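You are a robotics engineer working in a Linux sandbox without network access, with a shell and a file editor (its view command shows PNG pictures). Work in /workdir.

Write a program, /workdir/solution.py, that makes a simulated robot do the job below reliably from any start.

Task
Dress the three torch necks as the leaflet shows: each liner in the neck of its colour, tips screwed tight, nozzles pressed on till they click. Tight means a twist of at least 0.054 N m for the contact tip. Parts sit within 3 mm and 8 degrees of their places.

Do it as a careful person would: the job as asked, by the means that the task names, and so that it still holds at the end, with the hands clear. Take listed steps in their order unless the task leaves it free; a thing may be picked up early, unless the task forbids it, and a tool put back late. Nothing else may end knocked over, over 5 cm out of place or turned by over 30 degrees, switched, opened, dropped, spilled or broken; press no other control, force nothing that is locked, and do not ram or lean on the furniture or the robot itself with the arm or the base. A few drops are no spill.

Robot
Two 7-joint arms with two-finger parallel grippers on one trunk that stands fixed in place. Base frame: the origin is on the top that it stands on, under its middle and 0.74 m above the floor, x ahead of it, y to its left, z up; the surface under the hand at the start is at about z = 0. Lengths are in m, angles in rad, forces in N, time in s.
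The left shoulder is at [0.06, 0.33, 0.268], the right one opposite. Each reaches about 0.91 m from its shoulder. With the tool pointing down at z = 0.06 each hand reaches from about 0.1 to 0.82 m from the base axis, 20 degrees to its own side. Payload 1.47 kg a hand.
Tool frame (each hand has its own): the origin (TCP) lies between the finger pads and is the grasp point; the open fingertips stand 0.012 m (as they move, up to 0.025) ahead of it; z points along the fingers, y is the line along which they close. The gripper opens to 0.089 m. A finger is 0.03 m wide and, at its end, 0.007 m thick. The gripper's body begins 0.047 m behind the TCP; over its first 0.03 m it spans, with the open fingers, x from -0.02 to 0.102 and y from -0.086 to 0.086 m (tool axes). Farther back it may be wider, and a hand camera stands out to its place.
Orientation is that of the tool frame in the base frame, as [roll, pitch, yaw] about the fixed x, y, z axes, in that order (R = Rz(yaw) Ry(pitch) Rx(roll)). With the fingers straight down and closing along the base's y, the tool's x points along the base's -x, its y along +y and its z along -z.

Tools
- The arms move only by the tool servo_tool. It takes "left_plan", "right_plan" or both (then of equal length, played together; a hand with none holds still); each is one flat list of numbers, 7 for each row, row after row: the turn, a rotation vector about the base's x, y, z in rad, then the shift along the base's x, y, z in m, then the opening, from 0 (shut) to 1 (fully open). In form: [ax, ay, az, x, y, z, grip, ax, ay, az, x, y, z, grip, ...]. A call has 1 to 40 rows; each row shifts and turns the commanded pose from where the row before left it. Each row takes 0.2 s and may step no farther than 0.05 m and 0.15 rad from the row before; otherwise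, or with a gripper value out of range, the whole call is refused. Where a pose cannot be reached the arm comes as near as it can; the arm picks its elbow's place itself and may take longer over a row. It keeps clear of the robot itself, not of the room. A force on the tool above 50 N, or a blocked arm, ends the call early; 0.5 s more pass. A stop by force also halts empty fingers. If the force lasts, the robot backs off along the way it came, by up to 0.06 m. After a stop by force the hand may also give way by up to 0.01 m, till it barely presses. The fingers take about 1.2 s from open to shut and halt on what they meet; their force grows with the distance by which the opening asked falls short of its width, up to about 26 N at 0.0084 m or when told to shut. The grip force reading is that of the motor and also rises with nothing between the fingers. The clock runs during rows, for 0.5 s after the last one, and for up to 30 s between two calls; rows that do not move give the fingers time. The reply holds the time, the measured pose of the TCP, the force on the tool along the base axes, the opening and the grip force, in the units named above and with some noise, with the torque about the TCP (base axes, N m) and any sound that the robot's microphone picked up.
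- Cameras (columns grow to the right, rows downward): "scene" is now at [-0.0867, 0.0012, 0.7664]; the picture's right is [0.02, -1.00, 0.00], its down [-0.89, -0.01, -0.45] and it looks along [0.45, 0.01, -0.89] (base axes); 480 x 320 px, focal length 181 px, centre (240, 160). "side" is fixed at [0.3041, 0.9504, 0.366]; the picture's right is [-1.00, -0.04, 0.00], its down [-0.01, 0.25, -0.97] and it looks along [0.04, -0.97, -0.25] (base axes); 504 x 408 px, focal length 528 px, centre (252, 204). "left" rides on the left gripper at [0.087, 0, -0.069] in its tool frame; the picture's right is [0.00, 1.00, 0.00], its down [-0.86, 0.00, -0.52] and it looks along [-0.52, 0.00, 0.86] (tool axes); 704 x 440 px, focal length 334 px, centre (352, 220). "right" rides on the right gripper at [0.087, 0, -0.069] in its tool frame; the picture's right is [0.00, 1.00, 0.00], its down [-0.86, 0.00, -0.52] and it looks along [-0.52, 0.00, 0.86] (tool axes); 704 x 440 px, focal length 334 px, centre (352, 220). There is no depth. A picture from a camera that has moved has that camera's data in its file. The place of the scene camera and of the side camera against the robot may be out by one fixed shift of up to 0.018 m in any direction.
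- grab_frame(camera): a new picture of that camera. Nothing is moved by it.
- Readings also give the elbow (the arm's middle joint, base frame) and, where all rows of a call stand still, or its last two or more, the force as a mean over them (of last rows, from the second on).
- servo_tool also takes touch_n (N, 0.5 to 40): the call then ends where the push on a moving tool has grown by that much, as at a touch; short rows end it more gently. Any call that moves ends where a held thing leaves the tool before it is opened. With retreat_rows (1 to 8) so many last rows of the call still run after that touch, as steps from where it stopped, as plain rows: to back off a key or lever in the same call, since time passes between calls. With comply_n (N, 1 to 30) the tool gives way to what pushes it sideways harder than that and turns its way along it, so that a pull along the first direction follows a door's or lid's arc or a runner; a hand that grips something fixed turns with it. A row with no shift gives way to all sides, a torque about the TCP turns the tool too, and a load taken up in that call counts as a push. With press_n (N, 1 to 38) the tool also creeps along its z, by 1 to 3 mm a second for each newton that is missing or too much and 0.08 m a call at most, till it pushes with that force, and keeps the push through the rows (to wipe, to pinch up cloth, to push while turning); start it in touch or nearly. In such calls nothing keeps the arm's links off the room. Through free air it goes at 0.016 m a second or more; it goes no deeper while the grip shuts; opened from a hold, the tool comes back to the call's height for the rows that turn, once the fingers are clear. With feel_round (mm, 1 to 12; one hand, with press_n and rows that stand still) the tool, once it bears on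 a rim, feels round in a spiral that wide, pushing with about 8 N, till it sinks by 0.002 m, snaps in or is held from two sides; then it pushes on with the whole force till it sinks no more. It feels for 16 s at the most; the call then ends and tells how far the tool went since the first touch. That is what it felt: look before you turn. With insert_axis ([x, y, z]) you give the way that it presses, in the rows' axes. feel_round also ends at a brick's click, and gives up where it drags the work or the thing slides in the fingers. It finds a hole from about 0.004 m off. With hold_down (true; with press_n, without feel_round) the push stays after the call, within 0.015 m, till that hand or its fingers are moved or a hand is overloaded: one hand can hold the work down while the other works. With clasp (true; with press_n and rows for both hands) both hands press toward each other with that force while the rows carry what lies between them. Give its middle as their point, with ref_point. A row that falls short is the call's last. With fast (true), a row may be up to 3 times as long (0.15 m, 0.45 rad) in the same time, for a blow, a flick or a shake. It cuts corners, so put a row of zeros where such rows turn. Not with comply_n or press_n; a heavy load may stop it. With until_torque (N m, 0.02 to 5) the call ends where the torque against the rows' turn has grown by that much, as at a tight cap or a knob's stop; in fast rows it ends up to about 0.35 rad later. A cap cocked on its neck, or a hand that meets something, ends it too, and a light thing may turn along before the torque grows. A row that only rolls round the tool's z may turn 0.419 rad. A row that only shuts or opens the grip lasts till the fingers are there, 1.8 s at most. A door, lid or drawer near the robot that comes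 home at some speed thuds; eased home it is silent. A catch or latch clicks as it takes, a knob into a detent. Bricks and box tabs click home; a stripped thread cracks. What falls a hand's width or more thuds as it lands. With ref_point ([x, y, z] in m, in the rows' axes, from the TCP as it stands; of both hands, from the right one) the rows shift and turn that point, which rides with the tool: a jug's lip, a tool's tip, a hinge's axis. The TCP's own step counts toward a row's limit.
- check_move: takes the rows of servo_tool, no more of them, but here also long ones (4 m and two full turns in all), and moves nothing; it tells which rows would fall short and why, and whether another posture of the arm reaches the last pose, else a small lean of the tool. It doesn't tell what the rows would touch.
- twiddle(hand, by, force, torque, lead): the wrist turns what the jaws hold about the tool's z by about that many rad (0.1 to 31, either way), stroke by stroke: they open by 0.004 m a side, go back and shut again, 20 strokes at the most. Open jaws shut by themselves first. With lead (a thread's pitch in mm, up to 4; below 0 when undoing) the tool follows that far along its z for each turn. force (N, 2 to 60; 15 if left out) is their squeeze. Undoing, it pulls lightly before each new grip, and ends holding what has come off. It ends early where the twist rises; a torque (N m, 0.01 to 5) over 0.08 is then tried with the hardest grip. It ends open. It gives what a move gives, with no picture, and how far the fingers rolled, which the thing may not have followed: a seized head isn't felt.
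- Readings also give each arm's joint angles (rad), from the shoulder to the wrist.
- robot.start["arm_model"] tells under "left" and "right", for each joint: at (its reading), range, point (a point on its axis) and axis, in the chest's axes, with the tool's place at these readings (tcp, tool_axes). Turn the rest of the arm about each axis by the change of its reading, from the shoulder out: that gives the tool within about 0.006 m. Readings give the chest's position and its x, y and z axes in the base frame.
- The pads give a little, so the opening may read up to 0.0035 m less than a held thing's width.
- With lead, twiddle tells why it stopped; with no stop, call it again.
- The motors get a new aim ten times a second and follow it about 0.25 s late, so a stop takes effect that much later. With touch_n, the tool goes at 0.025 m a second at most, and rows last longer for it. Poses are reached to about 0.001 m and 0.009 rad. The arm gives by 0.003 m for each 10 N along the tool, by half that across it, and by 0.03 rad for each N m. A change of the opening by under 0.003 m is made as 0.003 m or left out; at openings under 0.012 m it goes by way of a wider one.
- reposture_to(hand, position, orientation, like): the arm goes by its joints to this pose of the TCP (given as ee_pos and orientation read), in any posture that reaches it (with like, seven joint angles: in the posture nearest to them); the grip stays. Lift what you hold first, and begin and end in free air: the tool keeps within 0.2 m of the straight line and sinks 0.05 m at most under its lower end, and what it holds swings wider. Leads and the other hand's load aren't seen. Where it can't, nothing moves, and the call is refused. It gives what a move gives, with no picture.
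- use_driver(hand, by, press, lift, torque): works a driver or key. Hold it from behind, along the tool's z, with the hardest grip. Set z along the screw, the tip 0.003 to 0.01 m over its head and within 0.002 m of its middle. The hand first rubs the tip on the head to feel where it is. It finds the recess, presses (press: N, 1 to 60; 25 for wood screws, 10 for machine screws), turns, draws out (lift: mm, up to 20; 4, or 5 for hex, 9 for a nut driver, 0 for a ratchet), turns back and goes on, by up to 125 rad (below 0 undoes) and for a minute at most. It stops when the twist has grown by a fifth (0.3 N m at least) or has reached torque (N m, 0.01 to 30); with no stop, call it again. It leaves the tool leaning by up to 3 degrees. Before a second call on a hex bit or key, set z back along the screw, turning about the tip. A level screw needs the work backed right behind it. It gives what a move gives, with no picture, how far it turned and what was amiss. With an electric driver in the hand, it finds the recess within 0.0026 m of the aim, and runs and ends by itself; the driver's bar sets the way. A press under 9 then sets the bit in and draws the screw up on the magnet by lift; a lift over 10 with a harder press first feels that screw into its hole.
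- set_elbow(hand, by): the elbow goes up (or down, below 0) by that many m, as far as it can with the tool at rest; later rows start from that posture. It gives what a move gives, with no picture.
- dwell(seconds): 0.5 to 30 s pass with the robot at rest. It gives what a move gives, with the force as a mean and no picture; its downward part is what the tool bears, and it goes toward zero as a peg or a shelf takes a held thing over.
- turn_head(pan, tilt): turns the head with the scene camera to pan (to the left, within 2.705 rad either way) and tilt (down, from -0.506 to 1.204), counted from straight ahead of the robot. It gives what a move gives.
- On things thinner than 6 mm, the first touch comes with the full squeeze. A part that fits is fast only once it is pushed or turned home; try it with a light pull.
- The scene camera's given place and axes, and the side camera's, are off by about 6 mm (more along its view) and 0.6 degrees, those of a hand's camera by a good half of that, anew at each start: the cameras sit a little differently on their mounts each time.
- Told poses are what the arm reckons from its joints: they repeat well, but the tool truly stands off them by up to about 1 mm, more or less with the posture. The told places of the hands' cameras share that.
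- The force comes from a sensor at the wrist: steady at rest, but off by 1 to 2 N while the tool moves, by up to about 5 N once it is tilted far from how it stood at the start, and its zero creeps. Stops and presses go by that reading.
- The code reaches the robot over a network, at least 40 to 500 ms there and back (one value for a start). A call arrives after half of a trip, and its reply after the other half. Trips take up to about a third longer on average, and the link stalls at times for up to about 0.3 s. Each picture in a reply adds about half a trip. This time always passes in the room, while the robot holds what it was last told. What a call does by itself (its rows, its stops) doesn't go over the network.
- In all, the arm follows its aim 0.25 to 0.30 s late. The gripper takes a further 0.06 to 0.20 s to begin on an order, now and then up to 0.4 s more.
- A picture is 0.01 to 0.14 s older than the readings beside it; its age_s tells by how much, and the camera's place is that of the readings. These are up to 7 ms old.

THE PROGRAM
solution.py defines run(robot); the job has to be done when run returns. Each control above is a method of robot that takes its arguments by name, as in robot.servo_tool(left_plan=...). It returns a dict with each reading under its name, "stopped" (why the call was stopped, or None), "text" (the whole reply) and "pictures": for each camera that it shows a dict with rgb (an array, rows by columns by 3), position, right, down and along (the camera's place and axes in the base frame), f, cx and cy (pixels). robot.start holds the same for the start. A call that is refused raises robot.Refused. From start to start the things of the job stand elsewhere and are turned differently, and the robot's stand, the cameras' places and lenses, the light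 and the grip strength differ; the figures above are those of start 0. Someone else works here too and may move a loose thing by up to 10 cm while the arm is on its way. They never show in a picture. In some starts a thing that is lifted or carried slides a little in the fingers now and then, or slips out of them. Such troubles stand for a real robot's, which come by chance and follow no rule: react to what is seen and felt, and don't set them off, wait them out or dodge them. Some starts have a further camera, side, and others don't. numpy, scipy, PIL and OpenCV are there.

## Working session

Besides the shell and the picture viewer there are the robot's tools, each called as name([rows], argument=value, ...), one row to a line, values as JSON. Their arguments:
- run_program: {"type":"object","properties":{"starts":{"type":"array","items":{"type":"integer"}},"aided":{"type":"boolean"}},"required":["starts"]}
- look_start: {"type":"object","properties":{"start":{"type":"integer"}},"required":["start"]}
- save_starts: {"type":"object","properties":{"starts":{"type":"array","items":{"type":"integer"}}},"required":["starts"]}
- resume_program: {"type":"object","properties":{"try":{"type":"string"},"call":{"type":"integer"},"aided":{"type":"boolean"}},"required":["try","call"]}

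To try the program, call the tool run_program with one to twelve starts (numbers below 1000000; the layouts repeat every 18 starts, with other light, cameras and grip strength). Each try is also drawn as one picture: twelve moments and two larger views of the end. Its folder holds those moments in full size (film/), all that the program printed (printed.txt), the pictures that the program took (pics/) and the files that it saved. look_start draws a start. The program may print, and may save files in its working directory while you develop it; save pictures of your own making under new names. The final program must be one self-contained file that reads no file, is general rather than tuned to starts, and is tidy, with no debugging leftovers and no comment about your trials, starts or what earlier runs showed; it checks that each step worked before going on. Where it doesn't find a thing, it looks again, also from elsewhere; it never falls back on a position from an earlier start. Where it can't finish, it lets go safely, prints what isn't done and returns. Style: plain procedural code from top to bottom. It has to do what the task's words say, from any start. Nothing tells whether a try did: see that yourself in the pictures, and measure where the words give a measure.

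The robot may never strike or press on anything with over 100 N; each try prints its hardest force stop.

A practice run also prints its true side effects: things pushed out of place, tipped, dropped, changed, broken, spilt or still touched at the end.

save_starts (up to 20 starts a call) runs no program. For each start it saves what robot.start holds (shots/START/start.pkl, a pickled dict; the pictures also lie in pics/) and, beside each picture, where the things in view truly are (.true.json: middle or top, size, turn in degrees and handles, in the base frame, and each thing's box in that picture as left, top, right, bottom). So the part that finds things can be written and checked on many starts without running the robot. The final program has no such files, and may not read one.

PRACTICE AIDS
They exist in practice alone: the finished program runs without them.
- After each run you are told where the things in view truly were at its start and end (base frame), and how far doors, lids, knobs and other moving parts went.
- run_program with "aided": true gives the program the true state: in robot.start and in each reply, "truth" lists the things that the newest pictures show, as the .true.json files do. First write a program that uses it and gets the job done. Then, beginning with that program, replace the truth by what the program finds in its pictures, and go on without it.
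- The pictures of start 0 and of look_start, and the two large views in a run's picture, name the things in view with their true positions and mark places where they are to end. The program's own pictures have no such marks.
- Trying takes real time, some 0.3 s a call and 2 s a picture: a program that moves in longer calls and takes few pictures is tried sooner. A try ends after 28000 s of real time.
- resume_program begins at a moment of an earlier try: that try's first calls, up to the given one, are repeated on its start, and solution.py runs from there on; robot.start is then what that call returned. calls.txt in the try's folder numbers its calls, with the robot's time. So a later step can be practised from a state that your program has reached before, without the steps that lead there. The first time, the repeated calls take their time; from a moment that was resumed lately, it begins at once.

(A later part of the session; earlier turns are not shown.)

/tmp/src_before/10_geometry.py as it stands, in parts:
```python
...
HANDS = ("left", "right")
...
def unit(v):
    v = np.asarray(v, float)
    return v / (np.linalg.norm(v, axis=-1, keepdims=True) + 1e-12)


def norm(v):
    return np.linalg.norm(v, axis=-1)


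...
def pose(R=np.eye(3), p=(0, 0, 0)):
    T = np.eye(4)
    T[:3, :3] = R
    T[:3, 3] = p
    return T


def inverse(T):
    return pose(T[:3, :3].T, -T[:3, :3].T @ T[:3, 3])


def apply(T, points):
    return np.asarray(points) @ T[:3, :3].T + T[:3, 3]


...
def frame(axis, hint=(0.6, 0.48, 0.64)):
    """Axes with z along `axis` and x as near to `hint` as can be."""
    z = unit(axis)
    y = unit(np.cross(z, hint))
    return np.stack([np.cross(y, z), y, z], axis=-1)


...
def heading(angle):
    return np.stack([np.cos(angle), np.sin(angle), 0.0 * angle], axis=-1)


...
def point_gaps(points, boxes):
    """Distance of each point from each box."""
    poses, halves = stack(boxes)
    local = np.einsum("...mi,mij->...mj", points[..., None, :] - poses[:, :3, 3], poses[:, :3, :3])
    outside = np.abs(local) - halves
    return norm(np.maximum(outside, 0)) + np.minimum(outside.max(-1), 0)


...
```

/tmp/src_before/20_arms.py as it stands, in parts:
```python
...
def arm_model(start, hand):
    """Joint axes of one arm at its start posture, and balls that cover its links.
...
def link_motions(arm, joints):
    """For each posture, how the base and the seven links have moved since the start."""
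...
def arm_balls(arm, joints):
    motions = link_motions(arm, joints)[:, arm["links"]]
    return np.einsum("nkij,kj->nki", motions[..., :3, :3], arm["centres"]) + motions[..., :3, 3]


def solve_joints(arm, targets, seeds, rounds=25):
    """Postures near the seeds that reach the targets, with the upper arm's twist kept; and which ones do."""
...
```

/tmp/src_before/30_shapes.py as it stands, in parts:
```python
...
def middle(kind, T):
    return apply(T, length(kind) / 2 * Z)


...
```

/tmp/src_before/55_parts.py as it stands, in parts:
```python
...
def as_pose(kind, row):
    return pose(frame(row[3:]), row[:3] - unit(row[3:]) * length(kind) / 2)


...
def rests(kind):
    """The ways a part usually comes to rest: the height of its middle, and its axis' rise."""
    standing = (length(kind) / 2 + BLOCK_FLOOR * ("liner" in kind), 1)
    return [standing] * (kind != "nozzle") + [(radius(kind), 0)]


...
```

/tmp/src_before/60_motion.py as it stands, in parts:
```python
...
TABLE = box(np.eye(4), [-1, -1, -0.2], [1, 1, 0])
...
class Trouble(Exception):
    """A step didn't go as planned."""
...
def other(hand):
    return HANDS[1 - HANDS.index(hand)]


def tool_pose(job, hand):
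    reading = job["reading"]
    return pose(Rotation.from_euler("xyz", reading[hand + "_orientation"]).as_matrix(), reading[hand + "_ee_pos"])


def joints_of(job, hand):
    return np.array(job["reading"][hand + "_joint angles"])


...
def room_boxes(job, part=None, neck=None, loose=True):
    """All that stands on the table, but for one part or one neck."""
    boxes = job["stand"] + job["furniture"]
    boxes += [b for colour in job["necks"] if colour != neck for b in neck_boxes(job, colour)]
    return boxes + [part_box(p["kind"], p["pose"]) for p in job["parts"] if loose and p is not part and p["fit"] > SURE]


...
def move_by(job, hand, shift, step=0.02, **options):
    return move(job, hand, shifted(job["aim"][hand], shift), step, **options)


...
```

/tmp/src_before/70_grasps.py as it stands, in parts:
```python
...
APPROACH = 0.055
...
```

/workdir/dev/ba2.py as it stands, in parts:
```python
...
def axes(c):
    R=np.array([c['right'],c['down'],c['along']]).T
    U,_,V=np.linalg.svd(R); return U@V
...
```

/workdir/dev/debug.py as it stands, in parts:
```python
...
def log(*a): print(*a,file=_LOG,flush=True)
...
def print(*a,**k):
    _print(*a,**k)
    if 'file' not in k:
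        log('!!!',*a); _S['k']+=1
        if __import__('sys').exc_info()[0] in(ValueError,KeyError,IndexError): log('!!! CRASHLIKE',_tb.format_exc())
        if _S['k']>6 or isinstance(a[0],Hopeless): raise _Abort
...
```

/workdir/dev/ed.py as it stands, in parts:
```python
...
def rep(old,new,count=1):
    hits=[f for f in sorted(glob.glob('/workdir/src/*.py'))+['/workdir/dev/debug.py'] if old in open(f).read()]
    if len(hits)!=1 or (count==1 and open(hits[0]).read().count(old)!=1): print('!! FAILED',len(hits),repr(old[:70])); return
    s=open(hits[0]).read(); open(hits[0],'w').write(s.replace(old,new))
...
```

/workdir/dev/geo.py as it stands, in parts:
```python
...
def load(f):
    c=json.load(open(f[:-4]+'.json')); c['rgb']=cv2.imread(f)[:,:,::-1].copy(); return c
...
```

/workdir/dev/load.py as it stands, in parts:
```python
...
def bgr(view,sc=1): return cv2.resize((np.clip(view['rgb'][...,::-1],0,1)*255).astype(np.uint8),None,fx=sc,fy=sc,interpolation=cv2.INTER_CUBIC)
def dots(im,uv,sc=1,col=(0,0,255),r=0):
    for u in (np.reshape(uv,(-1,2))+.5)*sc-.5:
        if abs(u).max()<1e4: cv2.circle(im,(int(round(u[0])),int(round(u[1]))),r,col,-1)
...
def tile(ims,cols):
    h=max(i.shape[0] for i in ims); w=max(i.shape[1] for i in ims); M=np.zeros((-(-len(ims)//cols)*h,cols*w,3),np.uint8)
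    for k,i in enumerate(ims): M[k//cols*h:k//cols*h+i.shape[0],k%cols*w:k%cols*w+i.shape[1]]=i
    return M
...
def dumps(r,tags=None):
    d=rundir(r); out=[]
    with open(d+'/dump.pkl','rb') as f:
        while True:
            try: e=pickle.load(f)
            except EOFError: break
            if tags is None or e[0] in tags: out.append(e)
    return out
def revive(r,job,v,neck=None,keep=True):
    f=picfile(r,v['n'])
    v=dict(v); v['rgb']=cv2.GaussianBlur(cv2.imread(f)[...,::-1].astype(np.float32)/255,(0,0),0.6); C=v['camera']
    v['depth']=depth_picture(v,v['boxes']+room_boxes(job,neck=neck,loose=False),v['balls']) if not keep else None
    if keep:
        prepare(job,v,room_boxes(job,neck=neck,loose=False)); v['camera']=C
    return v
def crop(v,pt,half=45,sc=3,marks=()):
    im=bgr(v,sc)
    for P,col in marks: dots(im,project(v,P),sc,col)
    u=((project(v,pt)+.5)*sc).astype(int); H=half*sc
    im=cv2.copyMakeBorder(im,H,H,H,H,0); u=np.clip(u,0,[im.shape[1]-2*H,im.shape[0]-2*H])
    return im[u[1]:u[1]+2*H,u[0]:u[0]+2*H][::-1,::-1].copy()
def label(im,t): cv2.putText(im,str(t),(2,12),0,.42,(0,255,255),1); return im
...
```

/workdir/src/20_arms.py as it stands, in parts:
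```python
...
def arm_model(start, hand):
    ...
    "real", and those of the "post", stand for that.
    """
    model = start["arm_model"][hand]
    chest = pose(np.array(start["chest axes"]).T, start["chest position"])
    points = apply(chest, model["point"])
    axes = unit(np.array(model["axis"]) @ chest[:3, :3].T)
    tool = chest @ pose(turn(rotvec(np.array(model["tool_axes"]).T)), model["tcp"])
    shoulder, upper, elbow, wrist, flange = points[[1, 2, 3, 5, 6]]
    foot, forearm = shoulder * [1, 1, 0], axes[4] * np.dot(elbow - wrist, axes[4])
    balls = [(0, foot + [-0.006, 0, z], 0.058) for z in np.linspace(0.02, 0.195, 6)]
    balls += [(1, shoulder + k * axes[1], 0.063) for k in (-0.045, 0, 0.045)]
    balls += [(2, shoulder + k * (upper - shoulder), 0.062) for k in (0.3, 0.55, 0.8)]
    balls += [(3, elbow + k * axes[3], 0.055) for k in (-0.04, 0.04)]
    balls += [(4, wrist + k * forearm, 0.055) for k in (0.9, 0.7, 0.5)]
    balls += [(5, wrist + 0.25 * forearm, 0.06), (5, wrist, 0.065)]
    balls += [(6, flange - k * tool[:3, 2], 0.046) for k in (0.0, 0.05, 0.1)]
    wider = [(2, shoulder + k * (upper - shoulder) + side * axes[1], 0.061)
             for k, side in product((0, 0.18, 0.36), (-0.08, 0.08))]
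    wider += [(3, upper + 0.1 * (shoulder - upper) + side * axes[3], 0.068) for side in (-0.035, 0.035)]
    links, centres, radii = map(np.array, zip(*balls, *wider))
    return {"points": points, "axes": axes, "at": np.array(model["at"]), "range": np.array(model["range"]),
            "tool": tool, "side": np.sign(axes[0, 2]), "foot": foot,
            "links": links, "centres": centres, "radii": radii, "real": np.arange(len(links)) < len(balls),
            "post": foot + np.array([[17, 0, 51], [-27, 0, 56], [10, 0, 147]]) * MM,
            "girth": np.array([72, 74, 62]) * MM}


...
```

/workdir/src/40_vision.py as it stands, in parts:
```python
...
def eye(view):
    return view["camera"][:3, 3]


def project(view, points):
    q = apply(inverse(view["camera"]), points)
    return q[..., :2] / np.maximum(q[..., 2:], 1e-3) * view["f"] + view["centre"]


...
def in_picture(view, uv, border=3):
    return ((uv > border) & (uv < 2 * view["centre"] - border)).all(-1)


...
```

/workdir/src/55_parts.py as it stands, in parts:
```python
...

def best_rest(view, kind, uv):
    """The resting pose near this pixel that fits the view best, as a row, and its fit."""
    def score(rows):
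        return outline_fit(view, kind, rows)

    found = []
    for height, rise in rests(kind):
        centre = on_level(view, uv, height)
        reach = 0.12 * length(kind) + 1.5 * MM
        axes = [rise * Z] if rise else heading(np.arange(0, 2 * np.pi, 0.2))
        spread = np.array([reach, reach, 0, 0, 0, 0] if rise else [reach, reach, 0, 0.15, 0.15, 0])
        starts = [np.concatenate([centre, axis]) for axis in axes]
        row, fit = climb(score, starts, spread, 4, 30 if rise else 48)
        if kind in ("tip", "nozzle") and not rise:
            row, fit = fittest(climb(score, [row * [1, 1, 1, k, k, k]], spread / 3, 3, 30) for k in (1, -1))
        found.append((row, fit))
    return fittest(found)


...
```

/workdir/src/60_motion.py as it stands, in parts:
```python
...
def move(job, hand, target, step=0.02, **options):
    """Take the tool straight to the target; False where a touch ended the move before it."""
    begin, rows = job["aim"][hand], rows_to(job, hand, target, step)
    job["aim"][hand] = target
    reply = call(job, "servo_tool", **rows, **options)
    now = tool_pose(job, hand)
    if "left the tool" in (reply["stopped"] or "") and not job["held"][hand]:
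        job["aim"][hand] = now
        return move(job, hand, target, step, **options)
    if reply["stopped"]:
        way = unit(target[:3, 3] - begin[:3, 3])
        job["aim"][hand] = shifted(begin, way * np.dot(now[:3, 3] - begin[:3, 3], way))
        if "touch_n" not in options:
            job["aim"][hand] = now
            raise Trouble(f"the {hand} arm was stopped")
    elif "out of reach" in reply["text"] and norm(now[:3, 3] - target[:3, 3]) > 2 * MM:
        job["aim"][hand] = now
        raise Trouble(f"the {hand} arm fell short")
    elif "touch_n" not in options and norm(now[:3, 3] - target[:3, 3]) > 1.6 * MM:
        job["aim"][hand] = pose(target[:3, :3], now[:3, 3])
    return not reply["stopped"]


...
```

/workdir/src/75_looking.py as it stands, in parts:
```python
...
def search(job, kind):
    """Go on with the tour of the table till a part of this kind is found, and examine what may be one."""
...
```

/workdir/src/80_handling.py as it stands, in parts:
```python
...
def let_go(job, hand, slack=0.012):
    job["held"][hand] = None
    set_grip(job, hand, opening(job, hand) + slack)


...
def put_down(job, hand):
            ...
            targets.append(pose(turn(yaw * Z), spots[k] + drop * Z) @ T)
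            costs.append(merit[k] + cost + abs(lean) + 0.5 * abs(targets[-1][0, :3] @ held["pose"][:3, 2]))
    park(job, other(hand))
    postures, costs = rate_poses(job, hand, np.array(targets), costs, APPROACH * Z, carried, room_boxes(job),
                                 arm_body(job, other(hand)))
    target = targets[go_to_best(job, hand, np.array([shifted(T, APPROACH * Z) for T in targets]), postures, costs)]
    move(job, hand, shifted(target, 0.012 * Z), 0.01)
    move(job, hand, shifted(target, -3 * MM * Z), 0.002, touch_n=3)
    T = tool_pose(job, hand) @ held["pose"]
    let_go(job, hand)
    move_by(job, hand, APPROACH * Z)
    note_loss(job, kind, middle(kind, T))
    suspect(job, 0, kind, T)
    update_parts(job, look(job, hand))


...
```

View /workdir/v/a.png

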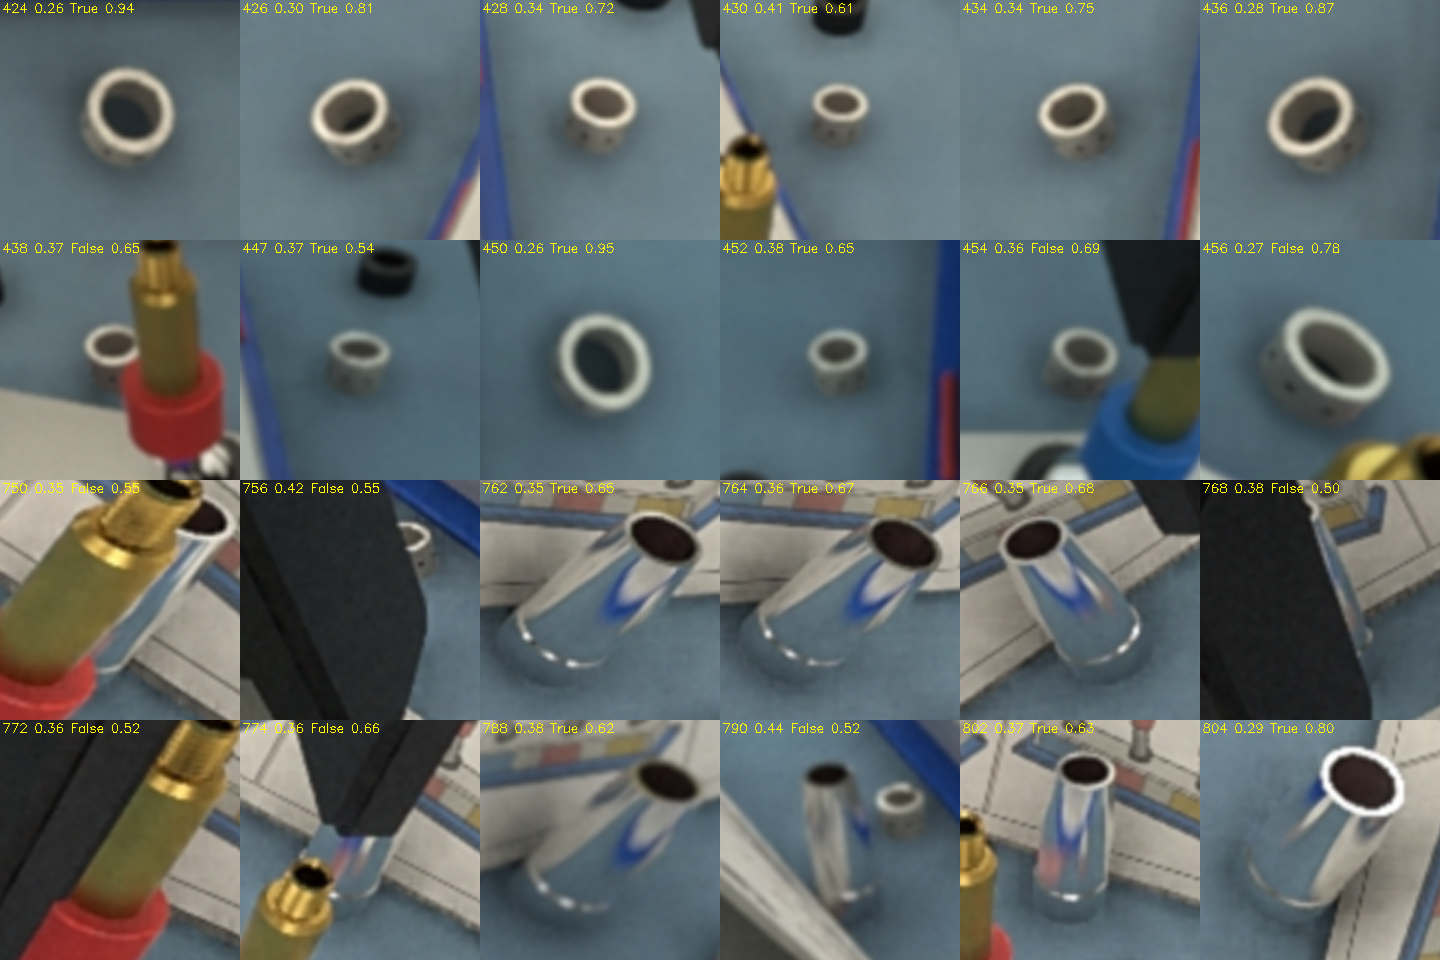

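```bash
cd /workdir && cat > dev/t.py <<'E'
exec(open('/workdir/dev/load.py').read())
r='036_start3'
for tag,n,(job,v),tr in dumps(r,['update']):
    if n==586: break
h='left'; arm=job['arms'][h]; q=joints_of(job,h); T=tool_pose(job,h)
T2=pose(T[:3,:3],[.1589,-.2736,.0314]); T3=pose(T[:3,:3],[.1533,-.2724,.0282])
for U in (T,T2,T3):
    q2,ok=solve_joints(arm,U[None],q[None]); print(q2.round(2),ok)
    B=arm_balls(arm,q2)[0]; boxes=room_boxes(job)+[TABLE]
    g=point_gaps(B,boxes)-arm['radii'][:,None]
    for i in range(len(B)):
        if arm['real'][i] and arm['links'][i]>=2 and g[i].min()<.05: k=g[i].argmin(); print(i,arm['links'][i],(B[i]*1e3).round(),arm['radii'][i],(g[i].min()*1e3).round(1),(boxes[k][0][:3,3]*1e3).round(),(boxes[k][1]*1e3).round())
print(job['reading']['left_elbow'], job['reading']['text'][:900])
E
OMP_NUM_THREADS=1 python3 dev/t.py; grep -l leant runs/0[23]*/log.txt; ls runs/036_start3 runs/036_start3/film; cat runs/036_start3/printed.txt | tail -5
```

```text
[[ 0.66  1.07  0.58  1.3   0.45  1.25 -2.1 ]] [ True]
18 5 [ 370. -164.  226.] 0.065 39.5 [ 340. -134.  123.] [5. 5. 4.]
19 6 [ 324. -240.  140.] 0.046 49.0 [ 340. -134.   90.] [13. 13. 30.]
[[ 0.71  1.08  0.58  1.37  0.48  1.14 -2.13]] [ True]
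18 5 [ 328. -173.  199.] 0.065 15.3 [ 340. -134.  123.] [5. 5. 4.]
20 6 [ 323. -240.  140.] 0.046 49.3 [ 340. -134.   90.] [13. 13. 30.]
[[ 0.72  1.08  0.58  1.39  0.49  1.13 -2.13]] [ True]
18 5 [ 322. -172.  197.] 0.065 13.2 [ 340. -134.  123.] [5. 5. 4.]
20 6 [ 318. -239.  137.] 0.046 47.9 [ 340. -134.   90.] [13. 13. 30.]
21 6 [ 359. -231.  164.] 0.046 48.9 [ 340. -134.   90.] [13. 13. 30.]
[0.2619, 0.1371, 0.371] clock: 1188.4
left_ee_pos: [0.2008, -0.2649, 0.0588]
left_orientation: [-3.14, -0.995, -2.943]
left_ft_force: [0.5, -0.6, 0.2]
left_ft_torque: [0.07, 0.03, -0.1]
left_grip_width: 0.0268
left_gripper_force: 0.0
left_joint angles: [0.66, 1.066, 0.585, 1.302, 0.449, 1.253, -2.105]
left_elbow: [0.2619, 0.1371, 0.371]
right_ee_pos: [0.0497, -0.7099, 0.3401]
right_orientation: [-3.138, 0.003, -1.599]
right_ft_force: [-0.1, 0.7, -0.3]
right_ft_torque: [-0.11, 0.01, 0.02]
right_grip_width: 0.0883
right_gripper_force: 0.0
right_joint angles: [-1.539, -0.33, -0.051, 2.053, -0.012, 1.424, 0.014]
right_elbow: [0.0561, -0.2851, 0.5621]
chest position: [-0.0001, 0.0002, 0.268]
chest axes: [[1.0, 0.0, 0.0], [0.0, 1.0, 0.0], [0.0, 0.0, 1.0]]
head pan, tilt: [-0.059, 1.121]
runs/036_start3/log.txt
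runs/036_start3:
calls.txt
dump.pkl
film
film.png
log.txt
pics
printed.txt
solution.py

runs/036_start3/film:
00_0s.png
01_51s.png
02_110s.png
03_215s.png
04_332s.png
05_482s.png
06_622s.png
07_727s.png
08_887s.png
09_1135s.png
10_1399s.png
11_1638s.png
```

```bash
cd /workdir && cat >> dev/t.py <<'E'
q2=solve_joints(arm,T2[None],q[None])[0]
M=link_motions(arm,q2)[0]
w=apply(M[5],arm['points'][5]); ax=M[5][:3,:3]@arm['axes'][5]; fa=M[5][:3,:3]@arm['axes'][4]; el=apply(M[3],arm['points'][3]); fa*=np.sign(fa@(el-w))
for c in job['necks'].values():
    d=c+.127*Z-w; print((d*1e3).round(),'along joint axis',round(d@ax*1e3),'toward elbow',round(d@fa*1e3),'third',round(d@np.cross(ax,fa)*1e3), 'tool z',round(d@T2[:3,2]*1e3))
print([ (t['name'],t['centre']) for t in tr])
print(arm['points'],arm['axes'])
E
OMP_NUM_THREADS=1 python3 dev/t.py | tail -22; sed -n 828,834p runs/036_start3/log.txt | cut -c1-200; grep '@@' runs/036_start3/log.txt | cut -c1-160 | tail -22
```

```text
right_joint angles: [-1.539, -0.33, -0.051, 2.053, -0.012, 1.424, 0.014]
right_elbow: [0.0561, -0.2851, 0.5621]
chest position: [-0.0001, 0.0002, 0.268]
chest axes: [[1.0, 0.0, 0.0], [0.0, 1.0, 0.0], [0.0, 0.0, 1.0]]
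head pan, tilt: [-0.059, 1.121]
[ 13. 209. -72.] along joint axis 183 toward elbow 116 third -46 tool z -6
[ 13. 124. -72.] along joint axis 131 toward elbow 50 third -32 tool z 8
[ 13.  39. -72.] along joint axis 80 toward elbow -16 third -17 tool z 23
[]
[[0.059768   0.330224   0.268     ]
 [0.059768   0.330224   0.268     ]
 [0.02508348 0.54151016 0.468     ]
 [0.06669072 0.5234268  0.4944    ]
 [0.34785716 0.35743924 0.6237    ]
 [0.34785716 0.35743924 0.6237    ]
 [0.40777576 0.3109632  0.5265    ]] [[ 0.          0.         -1.        ]
 [ 0.98682472  0.161793    0.        ]
 [ 0.1182887  -0.72115414 -0.68260127]
 [ 0.59836641  0.60034591 -0.53060572]
 [-0.7743512   0.60339793 -0.19050239]
 [ 0.61436453  0.78902026  0.00179994]
 [ 0.00060108 -0.00269975  0.99999618]]
pick tip
   plan tip [ 134. -279.] ('shift', 'left', 12.2, 'tilt 36')
  556 repos l 1120.1 [ 173.4 -259.7   76. ] F [-0.1, -0.6, -0.2] Tz -0.05 w 0.0268  e [-0.5  0.3  0. ] [3. 0. 4.]  
  557 pic left
   part tip [ 213.7 -291.9    6.6] yaw -45 rise 0.00 seen 0.55 fit 1.00 
   part tip [ 136.4 -278.2    6.6] yaw 25 rise 0.00 seen 0.65 fit 0.87 
   plan tip [ 136. -278.] ('shift', 'left', 11.7, 'tilt 36')
@@ recovered ring 17 calls 1 troubles
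@@ drop ring lift [362. 168.  43.] rel [ 22. 217.  43.] | truth d=[  3.9 -36.    6. ] tilt 180 yaw 123.0 z [0.0, 0.012]
@@ recovered ring 18 calls 1 troubles
@@ drop diffuser lift [194.   8.  42.] rel [-146.   58.   42.] | truth d=[-52.8  -7.2   7. ] tilt 180 yaw -37.0 z [0.0, 0.014]
@@ recovered diffuser 17 calls 1 troubles
@@ drop diffuser neck [332.  63. 154.] rel [ -9. 112. 154.] | truth d=[-66.5 121.9   7. ] tilt 0 yaw -62.0 z [0.0, 0.014]
@@ recovered diffuser 27 calls 3 troubles
@@ drop diffuser route [264. 187.  61.] rel [-76. 236.  61.] | truth d=[ 17.8 -35.6   7. ] tilt 180 yaw 122.0 z [0.0, 0.014]
@@ recovered diffuser 17 calls 2 troubles
@@ drop tip lift [ 242. -159.   51.] rel [ -98. -110.   51.] 
@@ recovered tip 17 calls 1 troubles
@@ drop tip route [323. 116. 165.] rel [-17. 166. 165.] 
@@ recovered tip 24 calls 2 troubles
@@ drop tip route [391.  89. 183.] rel [ 51. 138. 183.] 
@@ recovered tip 21 calls 1 troubles
@@ FAILED tip chaos limit
@@ drop nozzle route [244. -72. 180.] rel [-96. -23. 180.] 
@@ recovered nozzle 18 calls 2 troubles
@@ drop nozzle route [357.  74. 217.] rel [ 16. 124. 217.] | truth d=[-75.6  -4.5  13. ] tilt 90 yaw -7.0 z [-0.004, 0.03]
@@ recovered nozzle 18 calls 2 troubles
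@@ drop nozzle lift [273.  69.  48.] rel [-67. 119.  48.] | truth d=[ 8.7 71.7 13. ] tilt 90 yaw -3.0 z [-0.005, 0.031]
@@ recovered nozzle 25 calls 1 troubles
```

View /workdir/runs/036_start3/film/09_1135s.png

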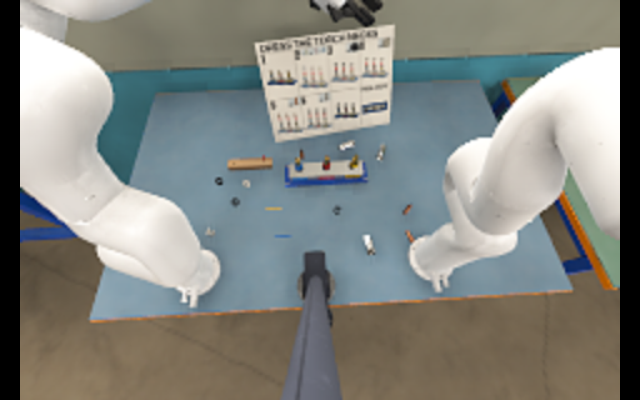

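```bash
cd /workdir && cat > dev/t.py <<'E'
exec(open('/workdir/dev/load.py').read())
ims=[]
for r in ('035_start98','035_start99'):
  for tag,n,(job,h,views),tr in dumps(r,['gauge']):
    for v in views:
        o=other(v['hand']); arm=job['arms'][o]; q=joints_of(job,o); M=link_motions(arm,q)[0]
        w=apply(M[5],arm['points'][5]); ax=M[5][:3,:3]@arm['axes'][5]
        loc=apply(inverse(v['camera']),w)
        if loc[2]>.1 and in_picture(v,project(v,w),40) and abs(unit(w-eye(v))@ax)<.35 and len(ims)<6 and not any(k==(r,n//40) for k,_ in ims):
            v=revive(r,job,v); im=bgr(v,1)
            for c,rad,l,real in zip(arm_balls(arm,q)[0],arm['radii'],arm['links'],arm['real']):
                d=apply(inverse(v['camera']),c)
                if real and l>=4 and d[2]>.05:
                    F=frame(c-eye(v)); dd=norm(c-eye(v)); P=c-F[:,2]*rad**2/dd+rad*np.sqrt(1-(rad/dd)**2)*heading(np.arange(0,6.28,.05))@F.T
                    dots(im,project(v,P),1,(0,0,255),0)
            for k in (0,.05,.08,.1): dots(im,project(v,w+k*ax),1,(0,200,0),2)
            ims.append(((r,n//40),label(im[::-1,::-1].copy(),o)))
print(len(ims)); cv2.imwrite('v/a.png',tile([i for _,i in ims],2))
E
OMP_NUM_THREADS=1 python3 dev/t.py
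```

```text
0Traceback (most recent call last):
  File "/workdir/dev/t.py", line 18, in <module>
    print(len(ims)); cv2.imwrite('v/a.png',tile([i for _,i in ims],2))
                                           ~~~~^^^^^^^^^^^^^^^^^^^^^^
  File "<string>", line 33, in tile
ValueError: max() iterable argument is empty
```

View /workdir/v/a.png

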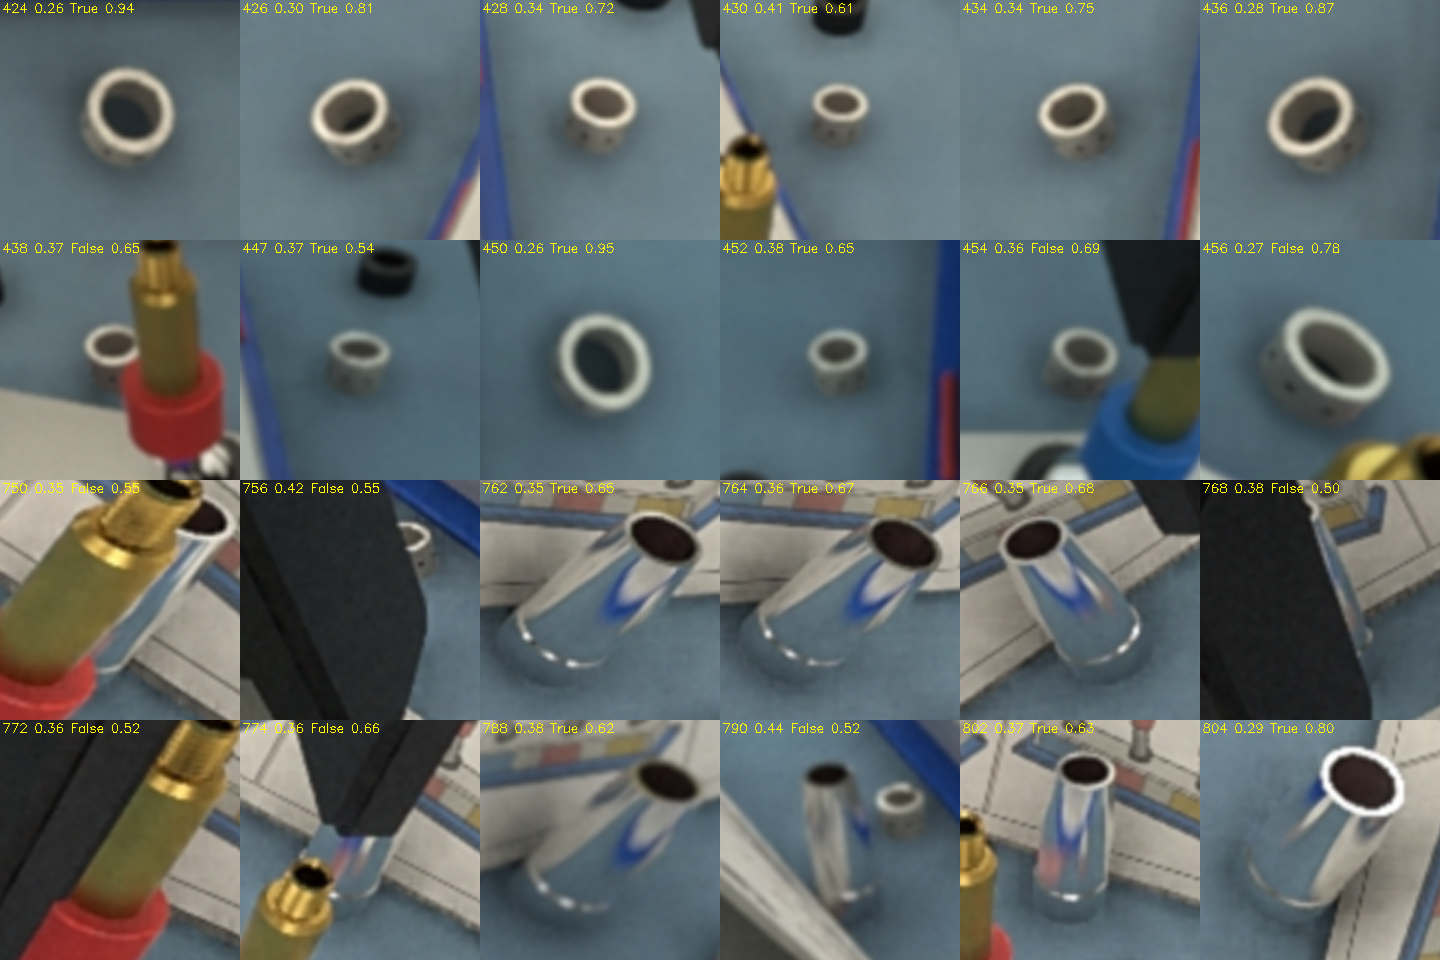

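```bash
cd /workdir && cat > dev/t.py <<'E'
exec(open('/workdir/dev/load.py').read())
ims=[]
for s in sorted(os.listdir('shots'),key=int):
    st=pickle.load(open(f'shots/{s}/start.pkl','rb'))
    for cam in ('side','scene','left','right'):
      if cam not in st['pictures']: continue
      p=st['pictures'][cam]
      v={'rgb':np.asarray(p['rgb'],np.float32)/255,'camera':pose(np.array([p['right'],p['down'],p['along']]).T,p['position']),'f':p['f'],'centre':np.array([p['cx'],p['cy']])-.5}
      for o in HANDS:
        arm=arm_model(st,o); q=np.array(st[o+'_joint angles']); M=link_motions(arm,q)[0]
        w=apply(M[5],arm['points'][5]); ax=M[5][:3,:3]@arm['axes'][5]
        loc=apply(inverse(v['camera']),w)
        if o!=cam and loc[2]>.1 and in_picture(v,project(v,w),25) and abs(unit(w-eye(v))@ax)<.5 and len(ims)<8:
            marks=[]
            for c,rad,l,real in zip(arm_balls(arm,q)[0],arm['radii'],arm['links'],arm['real']):
                if real and l>=3:
                    F=frame(c-eye(v)); dd=norm(c-eye(v)); P=c-F[:,2]*rad**2/dd+rad*np.sqrt(1-(rad/dd)**2)*heading(np.arange(0,6.28,.05))@F.T
                    marks.append((P,(0,0,255)))
            marks.append((w+np.outer(np.linspace(0,.1,60),ax),(0,160,0)))
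            ims.append(label(cv2.resize(crop(v,w,int(.22*v['f']/loc[2]),3,marks)[::-1,::-1].copy(),(380,380),interpolation=cv2.INTER_AREA),f'{s} {cam} {o}'))
print(len(ims)); cv2.imwrite('v/a.png',tile(ims,4))
E
OMP_NUM_THREADS=1 python3 dev/t.py
```

```text
1
```

View /workdir/v/a.png

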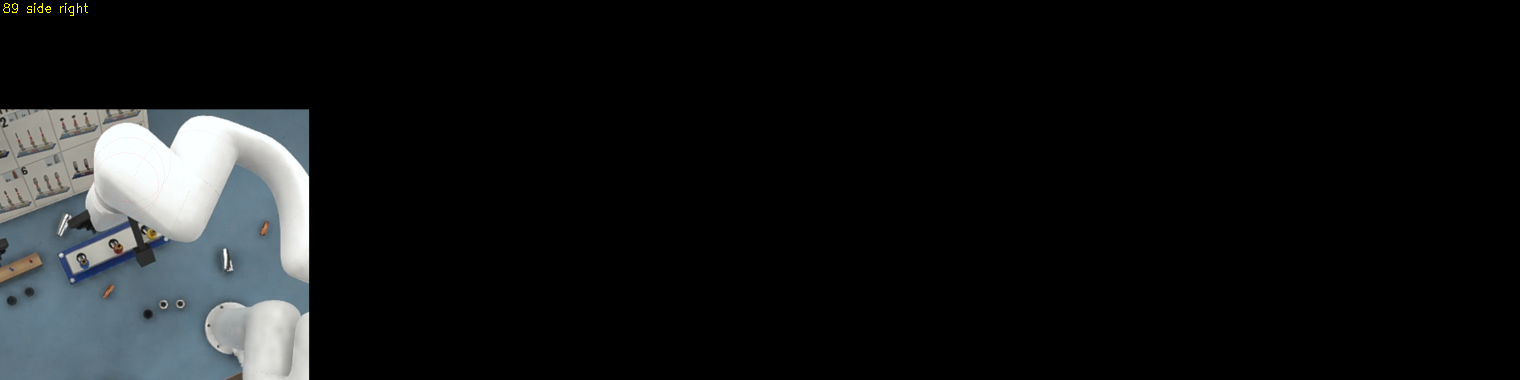

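```bash
cd /workdir && cat > dev/t.py <<'E'
exec(open('/workdir/dev/load.py').read())
ims=[]
for s in sorted(os.listdir('shots'),key=int):
    st=pickle.load(open(f'shots/{s}/start.pkl','rb'))
    for cam in ('side',):
      if cam not in st['pictures']: continue
      p=st['pictures'][cam]
      v={'rgb':np.asarray(p['rgb'],np.float32)/255,'camera':pose(np.array([p['right'],p['down'],p['along']]).T,p['position']),'f':p['f'],'centre':np.array([p['cx'],p['cy']])-.5}
      sc=760/v['rgb'].shape[1]; im=bgr(v,sc); any_=False
      for o in HANDS:
        arm=arm_model(st,o); q=np.array(st[o+'_joint angles']); M=link_motions(arm,q)[0]
        w=apply(M[5],arm['points'][5]); ax=M[5][:3,:3]@arm['axes'][5]
        loc=apply(inverse(v['camera']),w)
        any_|= bool(loc[2]>.1 and in_picture(v,project(v,w),0))
        for c,rad,l,real in zip(arm_balls(arm,q)[0],arm['radii'],arm['links'],arm['real']):
            if real and l>=2:
                F=frame(c-eye(v)); dd=norm(c-eye(v)); P=c-F[:,2]*rad**2/dd+rad*np.sqrt(1-(rad/dd)**2)*heading(np.arange(0,6.28,.02))@F.T
                dots(im,project(v,P),sc,(0,0,255))
        dots(im,project(v,w+np.outer(np.linspace(0,.1,11),ax)),sc,(0,160,0),2)
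      if any_: ims.append(label(im,s))
print(len(ims)); cv2.imwrite('v/a.png',tile(ims[:4],2))
E
OMP_NUM_THREADS=1 python3 dev/t.py
```

```text
1
```

View /workdir/v/a.png

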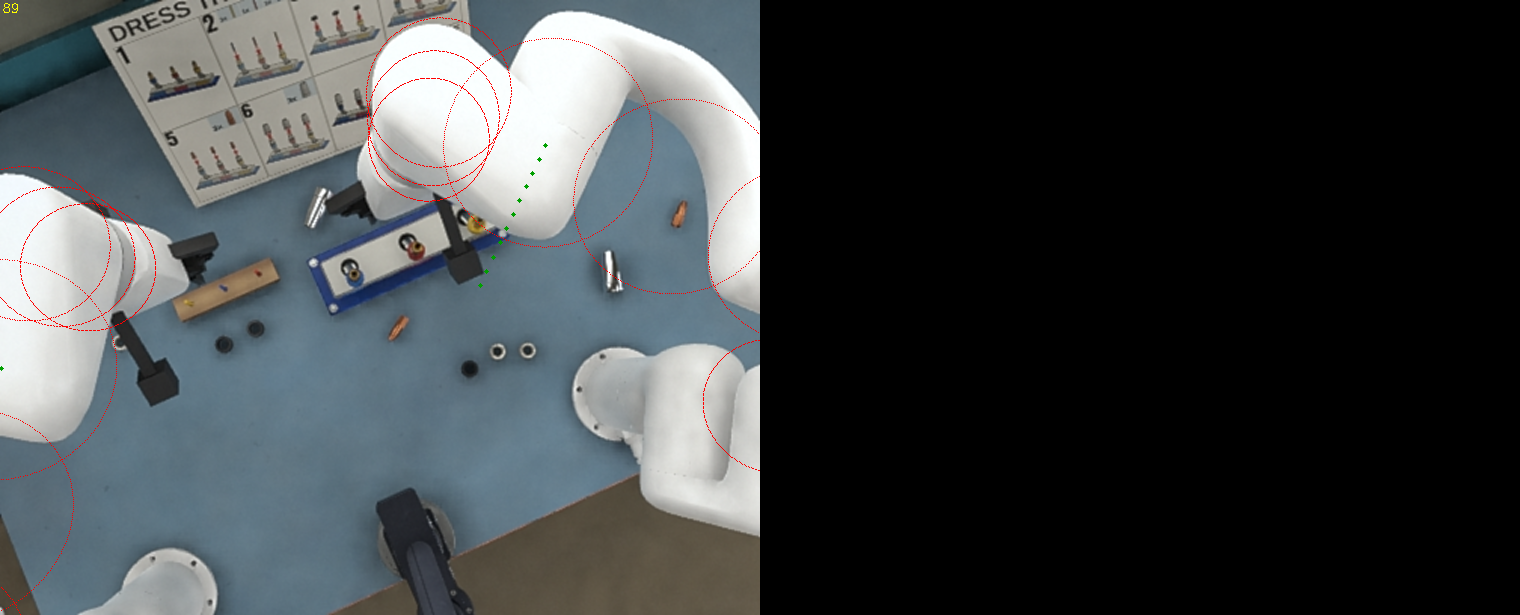

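```bash
cd /workdir && cat dev/ed.py && cat > dev/e.py <<'E'
exec(open('/workdir/dev/ed.py').read())
rep('''    balls += [(5, wrist + 0.25 * forearm, 0.06), (5, wrist, 0.065)]
''','''    balls += [(5, wrist + k * forearm - side * bulge * axes[5], size) for k, bulge, size in (
        (0, 0, 0.063), (0, 0.055, 0.052), (0.2, 0.055, 0.045), (0.35, 0.02, 0.055))]
''')
rep('''    foot, forearm = shoulder * [1, 1, 0], axes[4] * np.dot(elbow - wrist, axes[4])
''','''    foot, forearm, side = shoulder * [1, 1, 0], axes[4] * np.dot(elbow - wrist, axes[4]), np.sign(axes[0, 2])
''')
rep('''    wider = [(2, shoulder + k * (upper - shoulder) + side * axes[1], 0.061)
             for k, side in product((0, 0.18, 0.36), (-0.08, 0.08))]
    wider += [(3, upper + 0.1 * (shoulder - upper) + side * axes[3], 0.068) for side in (-0.035, 0.035)]
''','''    wider = [(2, shoulder + k * (upper - shoulder) + aside * axes[1], 0.061)
             for k, aside in product((0, 0.18, 0.36), (-0.08, 0.08))]
    wider += [(3, upper + 0.1 * (shoulder - upper) + aside * axes[3], 0.068) for aside in (-0.035, 0.035)]
''')
rep('"side": np.sign(axes[0, 2]), ','"side": side, ')
E
python3 dev/e.py && OMP_NUM_THREADS=1 python3 dev/t.py; cd /workdir; python3 - <<'E'
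exec(open('/workdir/dev/load.py').read())
for s in sorted(os.listdir('shots'),key=int)[:8]:
    st=pickle.load(open(f'shots/{s}/start.pkl','rb'))
    for o in HANDS:
        a=arm_model(st,o); q=np.array(st[o+'_joint angles']); M=link_motions(a,q)[0]; w=apply(M[5],a['points'][5])
        print(s,o,a['side'],'bulge left of heading:',round(float(np.cross(Z,unit((w-a['foot'])*[1,1,0]))@(M[5][:3,:3]@(-a['side']*a['axes'][5]))),2),end=' | ')
    print()
E
```

```text
import glob,sys
def rep(old,new,count=1):
    hits=[f for f in sorted(glob.glob('/workdir/src/*.py'))+['/workdir/dev/debug.py'] if old in open(f).read()]
    if len(hits)!=1 or (count==1 and open(hits[0]).read().count(old)!=1): print('!! FAILED',len(hits),repr(old[:70])); return
    s=open(hits[0]).read(); open(hits[0],'w').write(s.replace(old,new))
def fn(name,new):
    """replace a whole top-level function"""
    for f in sorted(glob.glob('/workdir/src/*.py')):
        s=open(f).read(); k=s.find('\ndef '+name+'(')
        if k>=0:
            e=s.find('\n\n\n',k+1); e=len(s)-1 if e<0 else e
            open(f,'w').write(s[:k+1]+new.strip('\n')+s[e:] if new.strip() else s[:k-2]+s[e:]); return
    print('!! NO FUNCTION',name)
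1
0 left -1.0 bulge left of heading: 1.0 | 0 right 1.0 bulge left of heading: -1.0 | 
1 left -1.0 bulge left of heading: 1.0 | 1 right 1.0 bulge left of heading: -0.88 | 
2 left -1.0 bulge left of heading: 0.8 | 2 right 1.0 bulge left of heading: -1.0 | 
3 left -1.0 bulge left of heading: 0.73 | 3 right 1.0 bulge left of heading: -0.99 | 
4 left -1.0 bulge left of heading: 0.89 | 4 right 1.0 bulge left of heading: -1.0 | 
5 left -1.0 bulge left of heading: 0.83 | 5 right 1.0 bulge left of heading: -1.0 | 
6 left -1.0 bulge left of heading: 1.0 | 6 right 1.0 bulge left of heading: -0.85 | 
7 left -1.0 bulge left of heading: 0.95 | 7 right 1.0 bulge left of heading: -1.0 | 
```

View /workdir/v/a.png

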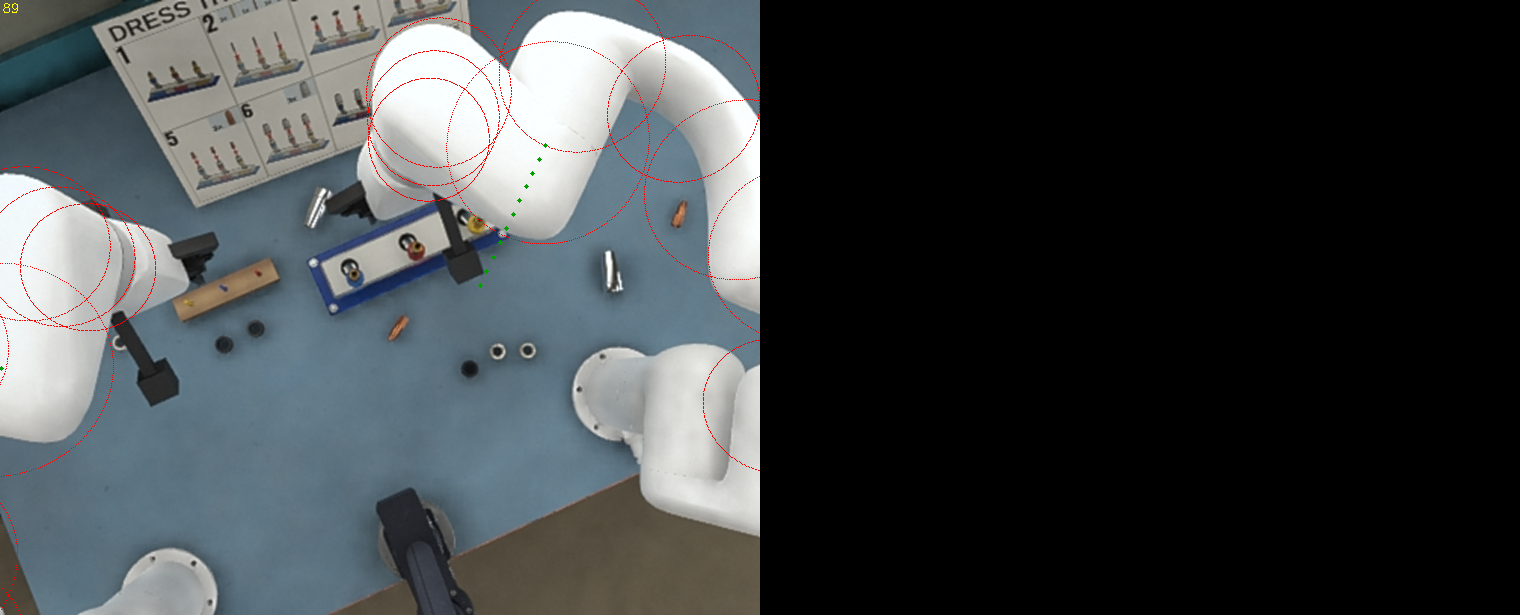

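```bash
cd /workdir && cat > dev/e.py <<'E'
exec(open('/workdir/dev/ed.py').read())
rep('''    if "left the tool" in (reply["stopped"] or "") and not job["held"][hand]:
''','''    if "leant on" in reply["text"]:
        job["aim"][hand] = now
        raise Trouble(f"the {hand} arm touched something")
    if "left the tool" in (reply["stopped"] or "") and not job["held"][hand]:
''')
rep('''def best_rest(view, kind, uv):''','''def nearest_rest(kind, T):
    """How a part that is let go in this pose is likely to lie."""
    height, rise = min(rests(kind), key=lambda rest: abs(rest[1] - abs(T[2, 2])))
    axis = Z if rise else heading(np.arctan2(T[1, 2], T[0, 2]))
    return as_pose(kind, np.concatenate([middle(kind, T)[:2], [height], axis]))


def best_rest(view, kind, uv):''')
rep('''    T = tool_pose(job, hand) @ held["pose"]
    let_go(job, hand)
    move_by(job, hand, APPROACH * Z)''','''    T = nearest_rest(kind, tool_pose(job, hand) @ held["pose"])
    let_go(job, hand)
    move_by(job, hand, APPROACH * Z)''')
E
python3 dev/e.py; cat > dev/t.py <<'E'
import glob,re,numpy as np
for f in sorted(glob.glob('/workdir/runs/0[123]*/log.txt')):
    r=f.split('/')[-2]
    if r[:3] not in('014','015','016','017','018','019','021','022','023','024','025','026','028','035'): continue
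    L=open(f).read().split('\n')
    if any('@@' in l for l in L): continue
    N=[l for l in L if l.startswith('necks')]
    if not N: continue
    N=np.array([float(x) for x in re.search(r"'red': array\(\[(.*?)\]",N[0]).group(1).split(',')])
    for i,l in enumerate(L):
        if l.startswith('!!!') and 'left the fingers' in l:
            ph=[x for x in L[:i] if re.match('(pick|pass_over|put_down|bring_to_neck|set_on|finish)',x)][-1].split()[0]
            mv=[x for x in L[:i] if re.match(r'\s+\d+ (servo|repos)',x)][-2:]
            P=[np.array([float(v) for v in re.search(r'\[(.*?)\]',m).group(1).split()])-[*N,0] for m in mv]
            kind=l.split('the ')[1].split(' left')[0]
            nx=[x for x in L[i:] if x.startswith('   plan '+kind)][:1]
            print(r,kind,ph,P[0].round(),P[1].round(),'->',nx and (np.array([float(v) for v in re.search(r'\[(.*?)\]',nx[0]).group(1).split()])-N).round(), nx and nx[0].split(']')[1])
E
python3 dev/t.py
```

```text
014_start4 tip pass_over [138. 163.  82.] [137. 153.  82.] -> [ 30. 181.]  ('shift', 'right', 6.5, 'tilt 0')
016_start8 tip pass_over [ -13. -205.   81.] [ -12. -204.  241.] -> [-77.  27.]  ('pass', 'right', 5.1, 'tilt 11')
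016_start8 tip pick [ -60. -352.   28.] [ -53. -356.   82.] -> [ -64. -352.]  ('pass', 'right', 4.3, 'tilt 8')
016_start8 tip pick [  -6. -200.   27.] [  -6. -200.   82.] -> [ -21. -178.]  ('shift', 'right', 6.6, 'tilt 0')
016_start9 ring bring_to_neck [117. 123. 190.] [  2.  85. 190.] -> [154. 362.]  ('fit', 'left', 0.4, 'tilt 0')
019_start25 nozzle pick [  70. -312.   27.] [  69. -312.   82.] -> [  69. -317.]  ('pass', 'right', 1.8, 'tilt 0')
019_start26 diffuser bring_to_neck [-72. 341. 140.] [  0. 207. 196.] -> [213. 384.]  ('fit', 'left', 0.5, 'tilt 0')
019_start26 tip pick [-59.  30.  32.] [-67.  38.  85.] -> [ -48. -361.]  ('pass', 'right', 4.1, 'tilt 8')
019_start27 tip bring_to_neck [-69.  95. 241.] [-53.  44. 236.] -> [-149. -286.]  ('shift', 'right', 8.1, 'tilt 36')
019_start35 nozzle pick [-157.   73.   27.] [-157.   73.   82.] -> [-232.   39.]  ('pass', 'left', 1.7, 'tilt 0')
019_start35 nozzle pass_over [-62. 172. 182.] [-35. 249. 248.] -> [ 17. 223.]  ('shift', 'left', 6.2, 'tilt 0')
019_start49 diffuser bring_to_neck [-189.   54.   84.] [-146.   44.  119.] -> [-60.  36.]  None
024_start27 diffuser pick [92. 56. 29.] [92. 57. 84.] -> [  1. 290.]  ('fit', 'left', 0.5, 'tilt 0')
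024_start27 tip bring_to_neck [-71.  96. 240.] [-58.  82. 226.] -> [-69.  18.]  ('shift', 'right', 7.2, 'tilt 18')
024_start59 yellow liner pick [ 64. 298.  87.] [ 63. 298. 142.] -> [ 63. 301.]  ('fit', 'left', 0.2, 'tilt 0')
024_start59 ring bring_to_neck [-104.  129.  190.] [-60. 115. 190.] -> [-98. 245.]  ('fit', 'right', 0.7, 'tilt 0')
024_start59 nozzle pick [ -81. -184.   27.] [ -81. -185.   82.] -> [-139. -393.]  ('pass', 'right', 4.2, 'tilt 16')
024_start60 tip put_down [ -12. -129.  243.] [-112.   38.  240.] -> [-113.   23.]  ('pass', 'right', 2.0, 'tilt 0')
024_start60 nozzle pick [-174. -320.   27.] [-164. -350.   72.] -> [-156. -346.]  ('shift', 'right', 7.7, 'tilt 36')
024_start66 ring bring_to_neck [143. 322. 190.] [ 48.  54. 191.] -> [-80. 369.]  ('fit', 'right', 1.9, 'tilt 12')
024_start68 red liner pick [ 64. 199.  87.] [ 65. 199. 142.] -> [ 69. 200.]  ('fit', 'left', 0.3, 'tilt 0')
024_start68 nozzle pick [-119.   18.   27.] [-119.   18.   82.] -> [ 77. -14.]  ('shift', 'left', 7.9, 'tilt 0')
026_start80 yellow liner pick [ 65. 300.  63.] [ 64. 300.  87.] -> [ 62. 302.]  ('fit', 'left', 0.2, 'tilt 0')
026_start81 nozzle pick [-117.   19.   27.] [-118.   19.   81.] -> [  42. -445.]  ('pass', 'right', 1.9, 'tilt 0')
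035_start97 red liner pick [ 63. 198.  63.] [ 63. 198.  86.] -> [ 64. 198.]  ('fit', 'left', 0.2, 'tilt 0')
035_start97 red liner bring_to_neck [ 64. 199. 240.] [ 35.  65. 219.] -> [68. 76.]  None
```

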